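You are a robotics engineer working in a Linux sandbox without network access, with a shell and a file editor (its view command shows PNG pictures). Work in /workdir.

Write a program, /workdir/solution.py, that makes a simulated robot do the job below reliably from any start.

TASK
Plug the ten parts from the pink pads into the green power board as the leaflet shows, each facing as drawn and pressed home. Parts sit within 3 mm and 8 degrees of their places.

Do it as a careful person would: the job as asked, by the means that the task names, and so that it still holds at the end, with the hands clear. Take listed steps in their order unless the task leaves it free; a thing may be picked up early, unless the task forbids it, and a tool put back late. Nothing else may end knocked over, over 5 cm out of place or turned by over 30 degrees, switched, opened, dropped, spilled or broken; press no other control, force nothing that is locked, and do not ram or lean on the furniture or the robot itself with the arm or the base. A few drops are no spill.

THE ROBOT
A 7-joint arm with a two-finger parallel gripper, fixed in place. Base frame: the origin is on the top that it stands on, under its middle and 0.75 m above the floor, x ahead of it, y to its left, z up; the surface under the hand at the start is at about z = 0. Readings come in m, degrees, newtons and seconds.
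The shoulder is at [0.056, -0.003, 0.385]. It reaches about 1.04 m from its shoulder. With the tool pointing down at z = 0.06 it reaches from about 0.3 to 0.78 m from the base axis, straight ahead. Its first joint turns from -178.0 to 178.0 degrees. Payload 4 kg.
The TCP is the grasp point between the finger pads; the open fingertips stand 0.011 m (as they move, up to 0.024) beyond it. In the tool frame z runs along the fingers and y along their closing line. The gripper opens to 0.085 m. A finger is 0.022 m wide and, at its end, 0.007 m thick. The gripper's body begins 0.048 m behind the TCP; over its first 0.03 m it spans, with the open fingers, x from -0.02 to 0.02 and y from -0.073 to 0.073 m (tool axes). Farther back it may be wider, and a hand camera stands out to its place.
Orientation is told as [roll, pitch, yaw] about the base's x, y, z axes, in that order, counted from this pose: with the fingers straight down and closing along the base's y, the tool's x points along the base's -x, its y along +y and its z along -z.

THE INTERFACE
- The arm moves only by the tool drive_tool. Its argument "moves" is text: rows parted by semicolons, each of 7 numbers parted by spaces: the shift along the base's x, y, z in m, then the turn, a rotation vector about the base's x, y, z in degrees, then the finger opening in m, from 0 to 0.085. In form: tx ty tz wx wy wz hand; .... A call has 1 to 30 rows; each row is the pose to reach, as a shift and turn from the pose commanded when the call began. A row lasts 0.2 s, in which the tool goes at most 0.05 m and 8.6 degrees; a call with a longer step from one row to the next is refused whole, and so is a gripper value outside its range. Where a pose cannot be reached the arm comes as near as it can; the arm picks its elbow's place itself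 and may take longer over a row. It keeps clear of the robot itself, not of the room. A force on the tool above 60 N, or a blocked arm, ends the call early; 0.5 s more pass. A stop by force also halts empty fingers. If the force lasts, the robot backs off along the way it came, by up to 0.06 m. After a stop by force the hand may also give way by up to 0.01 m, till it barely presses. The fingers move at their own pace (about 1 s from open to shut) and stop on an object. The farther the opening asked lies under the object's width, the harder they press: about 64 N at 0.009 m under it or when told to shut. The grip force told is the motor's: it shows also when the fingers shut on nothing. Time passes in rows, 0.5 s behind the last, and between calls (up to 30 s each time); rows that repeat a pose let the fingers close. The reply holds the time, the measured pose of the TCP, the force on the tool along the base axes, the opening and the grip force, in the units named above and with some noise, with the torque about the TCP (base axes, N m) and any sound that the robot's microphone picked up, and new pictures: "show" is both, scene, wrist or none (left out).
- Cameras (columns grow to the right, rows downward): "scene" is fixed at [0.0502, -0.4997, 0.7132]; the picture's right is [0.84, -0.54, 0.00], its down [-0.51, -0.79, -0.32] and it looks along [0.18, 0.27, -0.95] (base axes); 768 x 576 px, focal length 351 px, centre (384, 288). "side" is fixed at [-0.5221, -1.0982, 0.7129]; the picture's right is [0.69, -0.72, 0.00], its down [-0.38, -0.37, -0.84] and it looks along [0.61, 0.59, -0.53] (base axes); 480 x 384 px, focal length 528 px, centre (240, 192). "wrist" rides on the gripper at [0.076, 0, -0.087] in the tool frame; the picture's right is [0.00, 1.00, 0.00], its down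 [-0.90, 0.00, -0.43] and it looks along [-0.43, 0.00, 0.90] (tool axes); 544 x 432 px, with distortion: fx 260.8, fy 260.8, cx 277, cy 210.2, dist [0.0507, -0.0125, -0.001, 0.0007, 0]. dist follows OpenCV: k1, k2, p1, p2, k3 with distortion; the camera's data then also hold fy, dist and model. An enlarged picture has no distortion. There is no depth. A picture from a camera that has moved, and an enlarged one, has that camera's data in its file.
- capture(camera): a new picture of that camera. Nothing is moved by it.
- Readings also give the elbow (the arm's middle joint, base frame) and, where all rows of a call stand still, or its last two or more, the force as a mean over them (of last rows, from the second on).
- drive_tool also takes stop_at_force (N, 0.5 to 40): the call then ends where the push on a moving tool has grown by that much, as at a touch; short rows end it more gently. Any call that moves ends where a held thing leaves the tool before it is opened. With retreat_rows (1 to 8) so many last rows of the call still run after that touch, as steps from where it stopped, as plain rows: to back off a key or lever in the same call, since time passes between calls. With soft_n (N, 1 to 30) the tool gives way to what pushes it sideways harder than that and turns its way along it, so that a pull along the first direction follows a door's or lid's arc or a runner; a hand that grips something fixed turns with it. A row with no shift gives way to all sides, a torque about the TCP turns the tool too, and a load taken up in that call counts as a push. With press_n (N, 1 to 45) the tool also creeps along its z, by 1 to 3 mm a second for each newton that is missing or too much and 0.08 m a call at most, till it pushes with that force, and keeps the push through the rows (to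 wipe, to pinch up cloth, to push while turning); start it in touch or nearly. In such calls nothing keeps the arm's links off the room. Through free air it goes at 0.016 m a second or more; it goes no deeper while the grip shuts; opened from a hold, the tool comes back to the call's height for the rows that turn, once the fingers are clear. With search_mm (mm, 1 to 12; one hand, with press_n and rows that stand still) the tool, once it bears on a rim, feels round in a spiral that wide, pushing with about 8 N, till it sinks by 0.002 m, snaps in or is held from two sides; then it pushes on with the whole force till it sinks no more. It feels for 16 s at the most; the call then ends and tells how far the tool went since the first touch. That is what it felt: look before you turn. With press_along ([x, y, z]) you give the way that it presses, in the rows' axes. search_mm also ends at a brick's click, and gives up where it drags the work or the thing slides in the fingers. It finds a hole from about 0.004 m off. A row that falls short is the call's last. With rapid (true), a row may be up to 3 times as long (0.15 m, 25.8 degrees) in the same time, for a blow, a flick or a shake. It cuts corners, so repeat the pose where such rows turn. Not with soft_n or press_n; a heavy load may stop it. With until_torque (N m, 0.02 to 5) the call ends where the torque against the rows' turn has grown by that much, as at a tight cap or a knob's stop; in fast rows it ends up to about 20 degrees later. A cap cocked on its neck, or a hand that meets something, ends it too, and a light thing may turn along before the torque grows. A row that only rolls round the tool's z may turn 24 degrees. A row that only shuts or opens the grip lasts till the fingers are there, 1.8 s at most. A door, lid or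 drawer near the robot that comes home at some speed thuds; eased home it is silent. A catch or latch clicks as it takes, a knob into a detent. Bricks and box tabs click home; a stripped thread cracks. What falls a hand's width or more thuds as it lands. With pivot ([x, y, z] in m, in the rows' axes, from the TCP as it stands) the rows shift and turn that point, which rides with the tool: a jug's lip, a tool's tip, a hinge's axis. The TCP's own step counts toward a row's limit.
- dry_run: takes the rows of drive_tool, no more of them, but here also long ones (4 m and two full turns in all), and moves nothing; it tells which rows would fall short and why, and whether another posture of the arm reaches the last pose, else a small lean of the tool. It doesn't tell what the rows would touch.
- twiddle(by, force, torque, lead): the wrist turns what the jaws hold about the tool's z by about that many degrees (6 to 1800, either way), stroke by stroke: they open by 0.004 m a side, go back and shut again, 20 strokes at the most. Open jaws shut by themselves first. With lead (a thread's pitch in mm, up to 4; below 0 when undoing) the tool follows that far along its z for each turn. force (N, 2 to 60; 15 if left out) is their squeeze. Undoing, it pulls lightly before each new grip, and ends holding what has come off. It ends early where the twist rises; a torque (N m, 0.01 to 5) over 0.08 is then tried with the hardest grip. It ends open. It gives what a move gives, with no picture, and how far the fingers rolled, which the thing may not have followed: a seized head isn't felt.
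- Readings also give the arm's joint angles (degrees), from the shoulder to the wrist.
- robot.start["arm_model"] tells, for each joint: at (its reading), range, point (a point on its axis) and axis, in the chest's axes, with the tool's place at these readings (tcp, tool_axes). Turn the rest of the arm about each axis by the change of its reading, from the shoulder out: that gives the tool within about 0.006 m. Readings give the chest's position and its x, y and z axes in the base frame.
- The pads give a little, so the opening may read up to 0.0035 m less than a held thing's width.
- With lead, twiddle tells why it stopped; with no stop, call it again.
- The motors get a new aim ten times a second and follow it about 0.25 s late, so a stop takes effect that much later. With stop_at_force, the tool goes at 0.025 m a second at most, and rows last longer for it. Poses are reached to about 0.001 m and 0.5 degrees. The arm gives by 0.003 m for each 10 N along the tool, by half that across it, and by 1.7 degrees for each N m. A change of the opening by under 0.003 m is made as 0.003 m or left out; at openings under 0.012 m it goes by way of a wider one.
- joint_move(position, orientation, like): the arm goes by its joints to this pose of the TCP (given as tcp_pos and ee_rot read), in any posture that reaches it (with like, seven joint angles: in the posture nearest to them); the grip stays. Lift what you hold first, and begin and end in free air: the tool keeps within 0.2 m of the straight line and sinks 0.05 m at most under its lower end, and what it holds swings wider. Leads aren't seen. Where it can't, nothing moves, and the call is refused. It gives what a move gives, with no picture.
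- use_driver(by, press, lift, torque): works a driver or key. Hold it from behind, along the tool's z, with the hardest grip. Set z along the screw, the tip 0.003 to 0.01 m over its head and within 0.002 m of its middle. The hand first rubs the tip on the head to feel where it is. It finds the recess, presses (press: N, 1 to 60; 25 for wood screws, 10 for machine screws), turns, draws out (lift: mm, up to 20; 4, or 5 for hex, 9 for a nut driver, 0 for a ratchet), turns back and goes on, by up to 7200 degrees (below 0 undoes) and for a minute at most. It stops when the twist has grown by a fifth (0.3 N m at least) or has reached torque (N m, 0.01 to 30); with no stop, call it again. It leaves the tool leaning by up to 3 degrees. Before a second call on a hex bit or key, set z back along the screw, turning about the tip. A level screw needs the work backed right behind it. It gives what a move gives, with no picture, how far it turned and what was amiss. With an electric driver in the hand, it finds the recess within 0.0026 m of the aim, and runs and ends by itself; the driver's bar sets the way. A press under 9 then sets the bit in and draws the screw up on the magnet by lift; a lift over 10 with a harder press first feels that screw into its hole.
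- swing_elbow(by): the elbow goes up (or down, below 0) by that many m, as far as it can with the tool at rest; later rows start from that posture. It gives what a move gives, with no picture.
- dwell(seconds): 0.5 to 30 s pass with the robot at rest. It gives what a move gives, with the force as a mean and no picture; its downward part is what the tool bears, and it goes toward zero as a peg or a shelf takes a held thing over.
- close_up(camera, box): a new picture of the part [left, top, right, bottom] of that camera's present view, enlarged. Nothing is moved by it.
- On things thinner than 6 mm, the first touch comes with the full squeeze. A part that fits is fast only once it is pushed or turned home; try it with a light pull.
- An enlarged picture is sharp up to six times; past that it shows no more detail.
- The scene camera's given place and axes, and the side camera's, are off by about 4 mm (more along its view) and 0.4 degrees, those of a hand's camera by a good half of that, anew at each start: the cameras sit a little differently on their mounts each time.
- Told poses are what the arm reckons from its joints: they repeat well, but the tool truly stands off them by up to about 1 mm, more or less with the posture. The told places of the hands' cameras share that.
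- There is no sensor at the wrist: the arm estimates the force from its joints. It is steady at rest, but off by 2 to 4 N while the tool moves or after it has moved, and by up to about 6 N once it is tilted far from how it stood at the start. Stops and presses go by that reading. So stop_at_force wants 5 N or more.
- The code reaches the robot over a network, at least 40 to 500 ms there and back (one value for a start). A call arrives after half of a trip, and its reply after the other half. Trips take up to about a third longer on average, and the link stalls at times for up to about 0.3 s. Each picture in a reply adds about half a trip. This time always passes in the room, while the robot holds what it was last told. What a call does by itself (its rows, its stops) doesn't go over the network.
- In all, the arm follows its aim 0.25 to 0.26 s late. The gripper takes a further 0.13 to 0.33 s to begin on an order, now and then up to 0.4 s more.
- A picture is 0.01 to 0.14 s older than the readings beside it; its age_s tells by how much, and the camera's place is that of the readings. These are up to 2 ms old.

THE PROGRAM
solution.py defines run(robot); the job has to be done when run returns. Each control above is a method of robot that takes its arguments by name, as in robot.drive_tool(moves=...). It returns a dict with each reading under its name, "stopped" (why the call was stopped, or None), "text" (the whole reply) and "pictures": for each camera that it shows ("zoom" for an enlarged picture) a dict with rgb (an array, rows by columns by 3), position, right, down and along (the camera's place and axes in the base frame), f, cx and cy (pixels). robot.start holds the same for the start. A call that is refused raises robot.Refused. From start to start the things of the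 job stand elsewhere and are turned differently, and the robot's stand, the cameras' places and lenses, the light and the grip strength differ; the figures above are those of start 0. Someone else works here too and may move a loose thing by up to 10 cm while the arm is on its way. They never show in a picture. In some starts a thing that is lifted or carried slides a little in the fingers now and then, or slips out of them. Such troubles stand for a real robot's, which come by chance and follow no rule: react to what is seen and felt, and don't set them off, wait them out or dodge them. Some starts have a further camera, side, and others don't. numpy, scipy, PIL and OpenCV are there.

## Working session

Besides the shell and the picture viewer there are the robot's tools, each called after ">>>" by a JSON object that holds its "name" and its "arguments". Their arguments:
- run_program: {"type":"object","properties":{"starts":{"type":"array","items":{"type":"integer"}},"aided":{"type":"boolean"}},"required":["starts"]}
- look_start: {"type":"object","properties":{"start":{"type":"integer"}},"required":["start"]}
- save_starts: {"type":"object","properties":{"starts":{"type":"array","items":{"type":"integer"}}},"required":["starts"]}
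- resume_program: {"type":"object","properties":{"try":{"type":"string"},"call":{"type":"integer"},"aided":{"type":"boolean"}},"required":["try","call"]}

Start 0 reads:
time: 0.0
tcp_pos: [0.3157, -0.3839, 0.3161]
ee_rot: [0.0, 0.0, 0.0]
force: [-0.3, 0.2, -0.2]
wrist_torque: [-0.03, -0.03, 0.01]
finger_gap: 0.0852
gripper_force: 0.2
joint angles: [-54.6, 25.2, 2.7, 91.1, -1.3, 63.7, -122.3]
elbow: [0.16, -0.15, 0.7648]
chest position: [-0.0, -0.0, 0.3849]
chest axes: [[1.0, -0.0002, 0.0], [0.0002, 1.0, 0.0], [0.0, 0.0, 1.0]]
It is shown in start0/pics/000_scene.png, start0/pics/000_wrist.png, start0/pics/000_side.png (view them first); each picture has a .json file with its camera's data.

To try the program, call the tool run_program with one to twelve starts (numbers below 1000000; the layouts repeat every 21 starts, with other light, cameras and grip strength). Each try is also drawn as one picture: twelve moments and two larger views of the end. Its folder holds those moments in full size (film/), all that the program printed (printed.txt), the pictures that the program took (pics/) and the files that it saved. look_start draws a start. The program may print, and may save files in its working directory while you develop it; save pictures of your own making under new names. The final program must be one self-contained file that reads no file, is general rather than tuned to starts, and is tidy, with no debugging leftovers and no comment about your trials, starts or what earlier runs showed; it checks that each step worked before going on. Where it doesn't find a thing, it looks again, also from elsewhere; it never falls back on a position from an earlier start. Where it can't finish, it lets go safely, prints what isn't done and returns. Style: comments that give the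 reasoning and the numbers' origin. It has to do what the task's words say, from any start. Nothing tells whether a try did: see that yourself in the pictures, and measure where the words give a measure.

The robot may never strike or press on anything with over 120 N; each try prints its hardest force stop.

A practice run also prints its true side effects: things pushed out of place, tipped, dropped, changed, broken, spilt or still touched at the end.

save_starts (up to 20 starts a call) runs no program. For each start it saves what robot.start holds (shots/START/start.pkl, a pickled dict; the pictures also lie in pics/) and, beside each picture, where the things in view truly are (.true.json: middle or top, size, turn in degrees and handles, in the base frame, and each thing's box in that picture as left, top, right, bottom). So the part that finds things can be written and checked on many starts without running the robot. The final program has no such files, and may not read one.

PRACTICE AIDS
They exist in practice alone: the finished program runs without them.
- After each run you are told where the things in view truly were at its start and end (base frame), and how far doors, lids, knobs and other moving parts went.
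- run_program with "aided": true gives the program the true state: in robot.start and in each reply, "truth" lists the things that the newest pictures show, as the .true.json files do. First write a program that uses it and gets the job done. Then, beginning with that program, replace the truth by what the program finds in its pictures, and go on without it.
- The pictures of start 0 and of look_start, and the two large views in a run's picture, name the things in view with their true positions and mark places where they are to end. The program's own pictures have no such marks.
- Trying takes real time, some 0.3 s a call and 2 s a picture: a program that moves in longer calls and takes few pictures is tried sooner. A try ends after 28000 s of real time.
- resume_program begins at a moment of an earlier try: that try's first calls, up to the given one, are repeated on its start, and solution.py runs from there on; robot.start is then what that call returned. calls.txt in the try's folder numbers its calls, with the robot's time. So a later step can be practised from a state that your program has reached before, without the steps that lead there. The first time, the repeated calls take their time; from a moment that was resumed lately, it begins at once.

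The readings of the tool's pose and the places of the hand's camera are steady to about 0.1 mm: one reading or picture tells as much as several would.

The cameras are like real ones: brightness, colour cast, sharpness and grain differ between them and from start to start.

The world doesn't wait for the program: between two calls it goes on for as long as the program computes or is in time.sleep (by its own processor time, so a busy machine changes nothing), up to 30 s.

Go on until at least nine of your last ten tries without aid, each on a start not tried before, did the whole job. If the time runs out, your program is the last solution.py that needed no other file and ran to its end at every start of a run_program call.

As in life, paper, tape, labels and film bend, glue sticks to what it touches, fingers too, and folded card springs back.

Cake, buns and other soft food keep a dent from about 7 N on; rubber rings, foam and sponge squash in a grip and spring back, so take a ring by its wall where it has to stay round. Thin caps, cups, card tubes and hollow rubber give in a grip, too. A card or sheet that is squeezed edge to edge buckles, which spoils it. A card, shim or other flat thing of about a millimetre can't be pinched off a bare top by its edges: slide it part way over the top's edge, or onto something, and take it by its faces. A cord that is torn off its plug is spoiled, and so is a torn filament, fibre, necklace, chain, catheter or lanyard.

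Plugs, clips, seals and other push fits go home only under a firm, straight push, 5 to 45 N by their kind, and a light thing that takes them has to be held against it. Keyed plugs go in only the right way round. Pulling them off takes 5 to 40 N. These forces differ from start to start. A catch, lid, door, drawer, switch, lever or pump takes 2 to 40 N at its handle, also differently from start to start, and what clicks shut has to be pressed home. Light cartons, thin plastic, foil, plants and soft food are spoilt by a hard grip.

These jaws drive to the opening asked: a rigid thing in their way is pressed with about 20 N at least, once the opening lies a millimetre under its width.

```bash
cd /workdir; ls -laR . | head -50; cat start0/pics/*.json; nproc; free -g; python3 -c "import cv2, numpy, scipy; print(cv2.__version__, numpy.__version__, scipy.__version__)"; pip list 2>/dev/null
```

```text
.:
total 16
drwxr-xr-x  4 agent agent 4096 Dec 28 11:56 .
drwxr-xr-x 22 root  root  4096 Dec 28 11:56 ..
drwxr-xr-x  2 agent agent 4096 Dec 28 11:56 pics
drwxr-xr-x  3 agent agent 4096 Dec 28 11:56 start0

./pics:
total 8
drwxr-xr-x 2 agent agent 4096 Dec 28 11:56 .
drwxr-xr-x 4 agent agent 4096 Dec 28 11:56 ..

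./start0:
total 12
drwxr-xr-x 3 agent agent 4096 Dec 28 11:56 .
drwxr-xr-x 4 agent agent 4096 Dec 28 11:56 ..
drwxr-xr-x 2 agent agent 4096 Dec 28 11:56 pics

./start0/pics:
total 1364
drwxr-xr-x 2 agent agent   4096 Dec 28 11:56 .
drwxr-xr-x 3 agent agent   4096 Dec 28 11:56 ..
-rw-r--r-- 1 agent agent    198 Jan  1  1970 000_scene.json
-rw-r--r-- 1 agent agent 714559 Jan  1  1970 000_scene.png
-rw-r--r-- 1 agent agent    198 Jan  1  1970 000_side.json
-rw-r--r-- 1 agent agent 341081 Jan  1  1970 000_side.png
-rw-r--r-- 1 agent agent    273 Jan  1  1970 000_wrist.json
-rw-r--r-- 1 agent agent 315298 Jan  1  1970 000_wrist.png
{"position": [0.0502, -0.4997, 0.7132], "right": [0.8402, -0.5423, 0.0], "down": [-0.513, -0.7947, -0.3244], "along": [0.1759, 0.2726, -0.9459], "f": 351.3, "cx": 384.0, "cy": 288.0, "age_s": 0.025}{"position": [-0.5221, -1.0982, 0.7129], "right": [0.6947, -0.7193, 0.0], "down": [-0.3846, -0.3715, -0.845], "along": [0.6078, 0.587, -0.5347], "f": 527.5, "cx": 240.0, "cy": 192.0, "age_s": 0.045}{"position": [0.2411, -0.3836, 0.4043], "right": [0.0001, 1.0, 0.001], "down": [0.9026, -0.0005, 0.4305], "along": [0.4305, 0.0009, -0.9026], "f": 260.8, "cx": 277.0, "cy": 210.2, "fy": 260.8, "dist": [0.0507, -0.0125, -0.001, 0.0007, 0], "model": "radial", "age_s": 0.029}2
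               total        used        free      shared  buff/cache   available
Mem:               3           0           3           0           0           3
Swap:              0           0           0
4.12.0 2.3.5 1.16.1
```

View /workdir/start0/pics/000_scene.png

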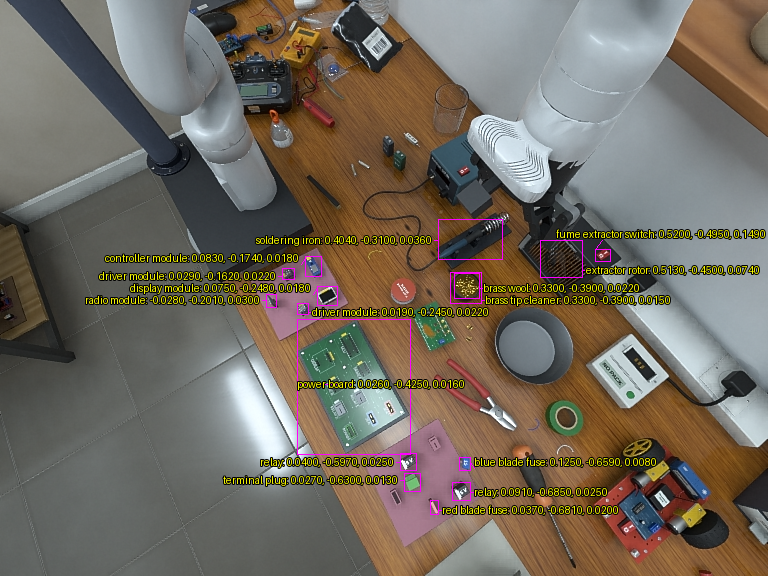

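View /workdir/start0/pics/000_wrist.png

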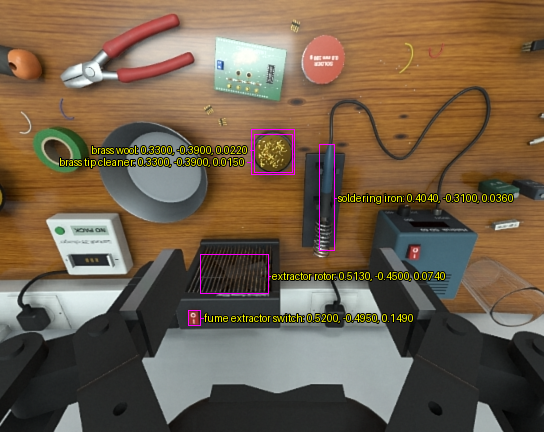

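View /workdir/start0/pics/000_side.png

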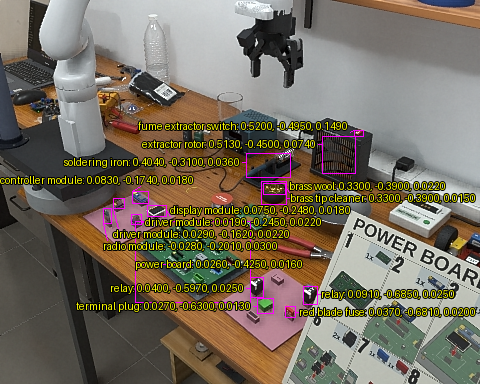

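>>> {"name": "save_starts", "arguments": {"starts": [0,1,2,3,4,5,6,7,8,9,10,11,12,13,14,15,16,17,18,19]}}

```text
shots/0: start.pkl, pics/000_scene.true.json, pics/000_wrist.true.json, pics/000_side.true.json
shots/1: start.pkl, pics/000_scene.true.json, pics/000_wrist.true.json, pics/000_side.true.json
shots/2: start.pkl, pics/000_scene.true.json, pics/000_wrist.true.json, pics/000_side.true.json
shots/3: start.pkl, pics/000_scene.true.json, pics/000_wrist.true.json, pics/000_side.true.json
shots/4: start.pkl, pics/000_scene.true.json, pics/000_wrist.true.json, pics/000_side.true.json
shots/5: start.pkl, pics/000_scene.true.json, pics/000_wrist.true.json, pics/000_side.true.json
shots/6: start.pkl, pics/000_scene.true.json, pics/000_wrist.true.json, pics/000_side.true.json
shots/7: start.pkl, pics/000_scene.true.json, pics/000_wrist.true.json, pics/000_side.true.json
shots/8: start.pkl, pics/000_scene.true.json, pics/000_wrist.true.json, pics/000_side.true.json
shots/9: start.pkl, pics/000_scene.true.json, pics/000_wrist.true.json, pics/000_side.true.json
shots/10: start.pkl, pics/000_scene.true.json, pics/000_wrist.true.json, pics/000_side.true.json
shots/11: start.pkl, pics/000_scene.true.json, pics/000_wrist.true.json, pics/000_side.true.json
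shots/12: start.pkl, pics/000_scene.true.json, pics/000_wrist.true.json, pics/000_side.true.json
shots/13: start.pkl, pics/000_scene.true.json, pics/000_wrist.true.json, pics/000_side.true.json
shots/14: start.pkl, pics/000_scene.true.json, pics/000_wrist.true.json, pics/000_side.true.json
shots/15: start.pkl, pics/000_scene.true.json, pics/000_wrist.true.json, pics/000_side.true.json
shots/16: start.pkl, pics/000_scene.true.json, pics/000_wrist.true.json, pics/000_side.true.json
shots/17: start.pkl, pics/000_scene.true.json, pics/000_wrist.true.json, pics/000_side.true.json
shots/18: start.pkl, pics/000_scene.true.json, pics/000_wrist.true.json, pics/000_side.true.json
shots/19: start.pkl, pics/000_scene.true.json, pics/000_wrist.true.json, pics/000_side.true.json
```

>>> {"name": "look_start", "arguments": {"start": 1}}

```text
time: 0.0
tcp_pos: [0.4902, -0.1292, 0.2999]
ee_rot: [0.0, 0.0, 0.0]
force: [0.0, 0.0, 0.1]
wrist_torque: [-0.01, 0.0, 0.0]
finger_gap: 0.0852
gripper_force: 0.0
joint angles: [16.1, 30.7, 50.3, 96.4, -25.7, 65.2, -138.7]
elbow: [0.2731, 0.053, 0.7442]
chest position: [-0.0001, 0.0, 0.3845]
chest axes: [[1.0, 0.0004, 0.0], [-0.0004, 1.0, 0.0], [0.0, 0.0, 1.0]]
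pictures: runs/002_start1/pics/000_scene.png, runs/002_start1/pics/000_wrist.png, runs/002_start1/pics/000_side.png
```

```bash
cd /workdir; cat shots/0/pics/000_scene.true.json; echo; python3 -c "
import pickle
s=pickle.load(open('shots/0/start.pkl','rb'))
for k,v in s.items():
    if k!='pictures': print(k, v)
for k,v in s['pictures'].items(): print(k, {a:(b if a!='rgb' else b.shape) for a,b in v.items()})
"; ls shots/0/pics
```

```text
{"time_s": 0.0, "things": [{"name": "power board", "centre": [0.026, -0.425, 0.016], "size": [0.216, 0.138, 0.031], "yaw": -94.0, "tilt": 0, "foot_top_z": [0.0, 0.031], "box": [297, 319, 410, 454]}, {"name": "controller module", "centre": [0.083, -0.174, 0.018], "size": [0.046, 0.018, 0.014], "yaw": -93.0, "tilt": 0, "foot_top_z": [0.011, 0.025], "box": [305, 256, 321, 276]}, {"name": "display module", "centre": [0.075, -0.248, 0.018], "size": [0.034, 0.028, 0.014], "yaw": -3.0, "tilt": 0, "foot_top_z": [0.011, 0.025], "box": [317, 286, 337, 305]}, {"name": "driver module", "centre": [0.029, -0.162, 0.022], "size": [0.02, 0.016, 0.021], "yaw": -3.0, "tilt": 0, "foot_top_z": [0.011, 0.032], "box": [282, 268, 294, 279]}, {"name": "driver module", "centre": [0.019, -0.245, 0.022], "size": [0.02, 0.016, 0.021], "yaw": -93.0, "tilt": 0, "foot_top_z": [0.011, 0.032], "box": [297, 303, 308, 314]}, {"name": "radio module", "centre": [-0.028, -0.201, 0.03], "size": [0.02, 0.005, 0.038], "yaw": -93.0, "tilt": 2, "foot_top_z": [0.011, 0.05], "box": [266, 294, 276, 307]}, {"name": "relay", "centre": [0.04, -0.597, 0.025], "size": [0.022, 0.015, 0.032], "yaw": -4.0, "tilt": 0, "foot_top_z": [0.009, 0.041], "box": [400, 453, 416, 470]}, {"name": "relay", "centre": [0.091, -0.685, 0.025], "size": [0.022, 0.015, 0.032], "yaw": -4.0, "tilt": 0, "foot_top_z":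 [0.009, 0.041], "box": [452, 482, 470, 500]}, {"name": "red blade fuse", "centre": [0.037, -0.681, 0.02], "size": [0.019, 0.005, 0.019], "yaw": -94.0, "tilt": 0, "foot_top_z": [0.011, 0.03], "box": [430, 500, 438, 514]}, {"name": "blue blade fuse", "centre": [0.125, -0.659, 0.008], "size": [0.019, 0.005, 0.019], "yaw": 47.0, "tilt": 106, "foot_top_z": [0.0, 0.015], "box": [459, 457, 470, 470]}, {"name": "terminal plug", "centre": [0.027, -0.63, 0.013], "size": [0.021, 0.013, 0.022], "yaw": -9.0, "tilt": 90, "foot_top_z": [0.006, 0.019], "box": [404, 473, 420, 491]}, {"name": "fume extractor switch", "centre": [0.52, -0.495, 0.149], "handles": [[0.519, -0.495, 0.151]], "moves": "turns", "axis": [0.0, 1.0, 0.0], "pivot": [0.52, -0.495, 0.147], "now": -10.0, "shut_open": [-10.0, 10.0], "box": [595, 249, 610, 261]}, {"name": "brass wool", "centre": [0.33, -0.39, 0.022], "moves": "slides", "axis": [0.0, 0.0, -1.0], "now": -0.0, "shut_open": [0.0, 0.012], "box": [454, 273, 479, 298]}, {"name": "soldering iron", "centre": [0.404, -0.31, 0.036], "size": [0.177, 0.018, 0.018], "yaw": 0.0, "tilt": 1, "foot_top_z": [0.026, 0.046], "box": [438, 219, 502, 259]}, {"name": "brass tip cleaner", "centre": [0.33, -0.39, 0.015], "size": [0.062, 0.062, 0.03], "yaw": -90.0, "tilt": 0, "foot_top_z": [0.0, 0.03], "box": [450, 272, 481, 303]}, {"name": "extractor rotor", "centre": [0.513, -0.45, 0.074], "moves": "turns", "axis": [1.0, 0.0, 0.0], "pivot": [0.52, -0.45, 0.074], "now": 0.0, "shut_open": [0.0, 360.0], "box": [540, 240, 582, 277]}]}
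stopped None
text time: 0.0
tcp_pos: [0.3157, -0.3839, 0.3161]
ee_rot: [0.0, 0.0, 0.0]
force: [-0.3, 0.2, -0.2]
wrist_torque: [-0.03, -0.03, 0.01]
finger_gap: 0.0852
gripper_force: 0.2
joint angles: [-54.6, 25.2, 2.7, 91.1, -1.3, 63.7, -122.3]
elbow: [0.16, -0.15, 0.7648]
chest position: [-0.0, -0.0, 0.3849]
chest axes: [[1.0, -0.0002, 0.0], [0.0002, 1.0, 0.0], [0.0, 0.0, 1.0]]
time 0.0
tcp_pos [0.3157, -0.3839, 0.3161]
ee_rot [0.0, 0.0, 0.0]
force [-0.3, 0.2, -0.2]
wrist_torque [-0.03, -0.03, 0.01]
finger_gap 0.0852
gripper_force 0.2
joint angles [-54.6, 25.2, 2.7, 91.1, -1.3, 63.7, -122.3]
elbow [0.16, -0.15, 0.7648]
chest position [-0.0, -0.0, 0.3849]
chest axes [[1.0, -0.0002, 0.0], [0.0002, 1.0, 0.0], [0.0, 0.0, 1.0]]
arm_model {'at': [-54.64, 25.24, 2.71, 91.15, -1.27, 63.69, -122.34], 'range': [[-175.0, 175.0], [-126.0, 126.0], [-175.0, 175.0], [2.0, 145.0], [-175.0, 175.0], [-117.0, 117.0], [-175.0, 175.0]], 'point': [[0.06, 0.0, -0.1283], [0.0556, -0.0031, 0.0], [0.1023, -0.08, 0.1903], [0.1596, -0.1496, 0.3805], [0.2649, -0.304, 0.2878], [0.3158, -0.3841, 0.2408], [0.3158, -0.3839, 0.0734]], 'axis': [[0.0, 0.0, 1.0], [0.8155, 0.5787, 0.0], [-0.2468, 0.3477, -0.9045], [0.8393, 0.5433, -0.0201], [-0.4794, 0.7571, 0.4439], [0.8448, 0.5351, -0.0003], [0.0007, -0.0005, 1.0]], 'slides': [False, False, False, False, False, False, False], 'tcp': [0.3157, -0.3838, -0.0687], 'tool_axes': [[-1.0, -0.0002, 0.0007], [-0.0002, 1.0, 0.0005], [-0.0007, 0.0005, -1.0]]}
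scene {'position': array([ 0.0502, -0.4997,  0.7132]), 'right': array([ 0.8402, -0.5423,  0.    ]), 'down': array([-0.513 , -0.7947, -0.3244]), 'along': array([ 0.1759,  0.2726, -0.9459]), 'f': 351.3, 'cx': 384.0, 'cy': 288.0, 'age_s': 0.025, 'rgb': (576, 768, 3)}
wrist {'position': array([ 0.2411, -0.3836,  0.4043]), 'right': array([1.e-04, 1.e+00, 1.e-03]), 'down': array([ 9.026e-01, -5.000e-04,  4.305e-01]), 'along': array([ 4.305e-01,  9.000e-04, -9.026e-01]), 'f': 260.8, 'cx': 277.0, 'cy': 210.2, 'fy': 260.8, 'dist': array([ 0.0507, -0.0125, -0.001 ,  0.0007,  0.    ]), 'model': 'radial', 'age_s': 0.029, 'rgb': (432, 544, 3)}
side {'position': array([-0.5221, -1.0982,  0.7129]), 'right': array([ 0.6947, -0.7193,  0.    ]), 'down': array([-0.3846, -0.3715, -0.845 ]), 'along': array([ 0.6078,  0.587 , -0.5347]), 'f': 527.5, 'cx': 240.0, 'cy': 192.0, 'age_s': 0.045, 'rgb': (384, 480, 3)}
000_scene.json
000_scene.png
000_scene.true.json
000_side.json
000_side.png
000_side.true.json
000_wrist.json
000_wrist.png
000_wrist.true.json
```

View /workdir/runs/002_start1/pics/000_scene.png

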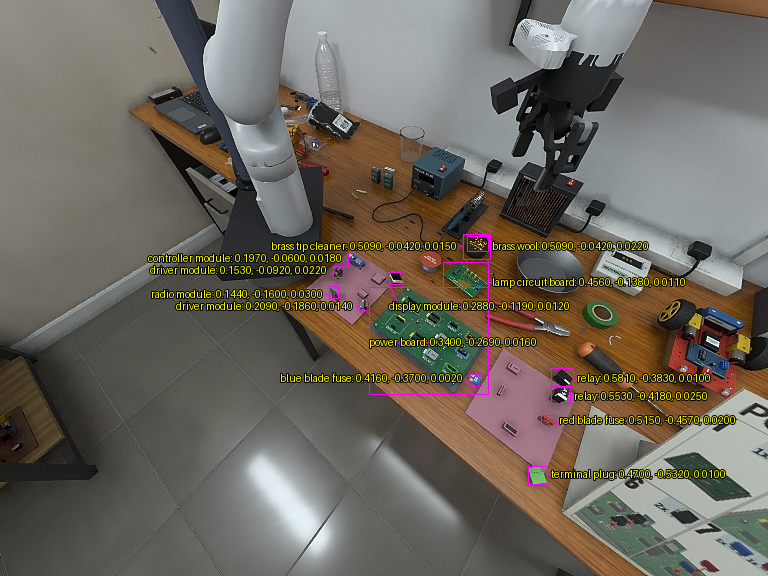

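View /workdir/runs/002_start1/pics/000_side.png

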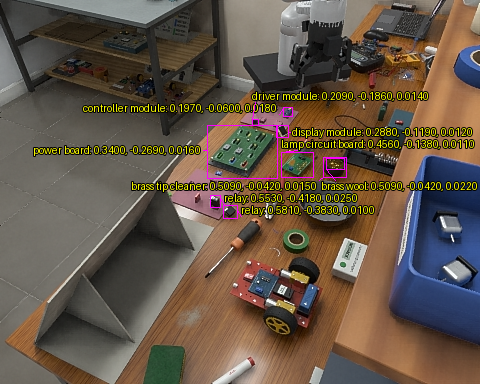

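>>> {"name": "save_starts", "arguments": {"starts": [20,21,22,23,24,25,26,27,28,29,30,31,32,33,34,35,36,37,38,39]}}

```text
shots/20: start.pkl, pics/000_scene.true.json, pics/000_wrist.true.json, pics/000_side.true.json
shots/21: start.pkl, pics/000_scene.true.json, pics/000_wrist.true.json, pics/000_side.true.json
shots/22: start.pkl, pics/000_scene.true.json, pics/000_wrist.true.json, pics/000_side.true.json
shots/23: start.pkl, pics/000_scene.true.json, pics/000_wrist.true.json, pics/000_side.true.json
shots/24: start.pkl, pics/000_scene.true.json, pics/000_wrist.true.json, pics/000_side.true.json
shots/25: start.pkl, pics/000_scene.true.json, pics/000_wrist.true.json, pics/000_side.true.json
shots/26: start.pkl, pics/000_scene.true.json, pics/000_wrist.true.json, pics/000_side.true.json
shots/27: start.pkl, pics/000_scene.true.json, pics/000_wrist.true.json, pics/000_side.true.json
shots/28: start.pkl, pics/000_scene.true.json, pics/000_wrist.true.json, pics/000_side.true.json
shots/29: start.pkl, pics/000_scene.true.json, pics/000_wrist.true.json, pics/000_side.true.json
shots/30: start.pkl, pics/000_scene.true.json, pics/000_wrist.true.json, pics/000_side.true.json
shots/31: start.pkl, pics/000_scene.true.json, pics/000_wrist.true.json, pics/000_side.true.json
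shots/32: start.pkl, pics/000_scene.true.json, pics/000_wrist.true.json, pics/000_side.true.json
shots/33: start.pkl, pics/000_scene.true.json, pics/000_wrist.true.json, pics/000_side.true.json
shots/34: start.pkl, pics/000_scene.true.json, pics/000_wrist.true.json, pics/000_side.true.json
shots/35: start.pkl, pics/000_scene.true.json, pics/000_wrist.true.json, pics/000_side.true.json
shots/36: start.pkl, pics/000_scene.true.json, pics/000_wrist.true.json, pics/000_side.true.json
shots/37: start.pkl, pics/000_scene.true.json, pics/000_wrist.true.json, pics/000_side.true.json
shots/38: start.pkl, pics/000_scene.true.json, pics/000_wrist.true.json, pics/000_side.true.json
shots/39: start.pkl, pics/000_scene.true.json, pics/000_wrist.true.json, pics/000_side.true.json
```

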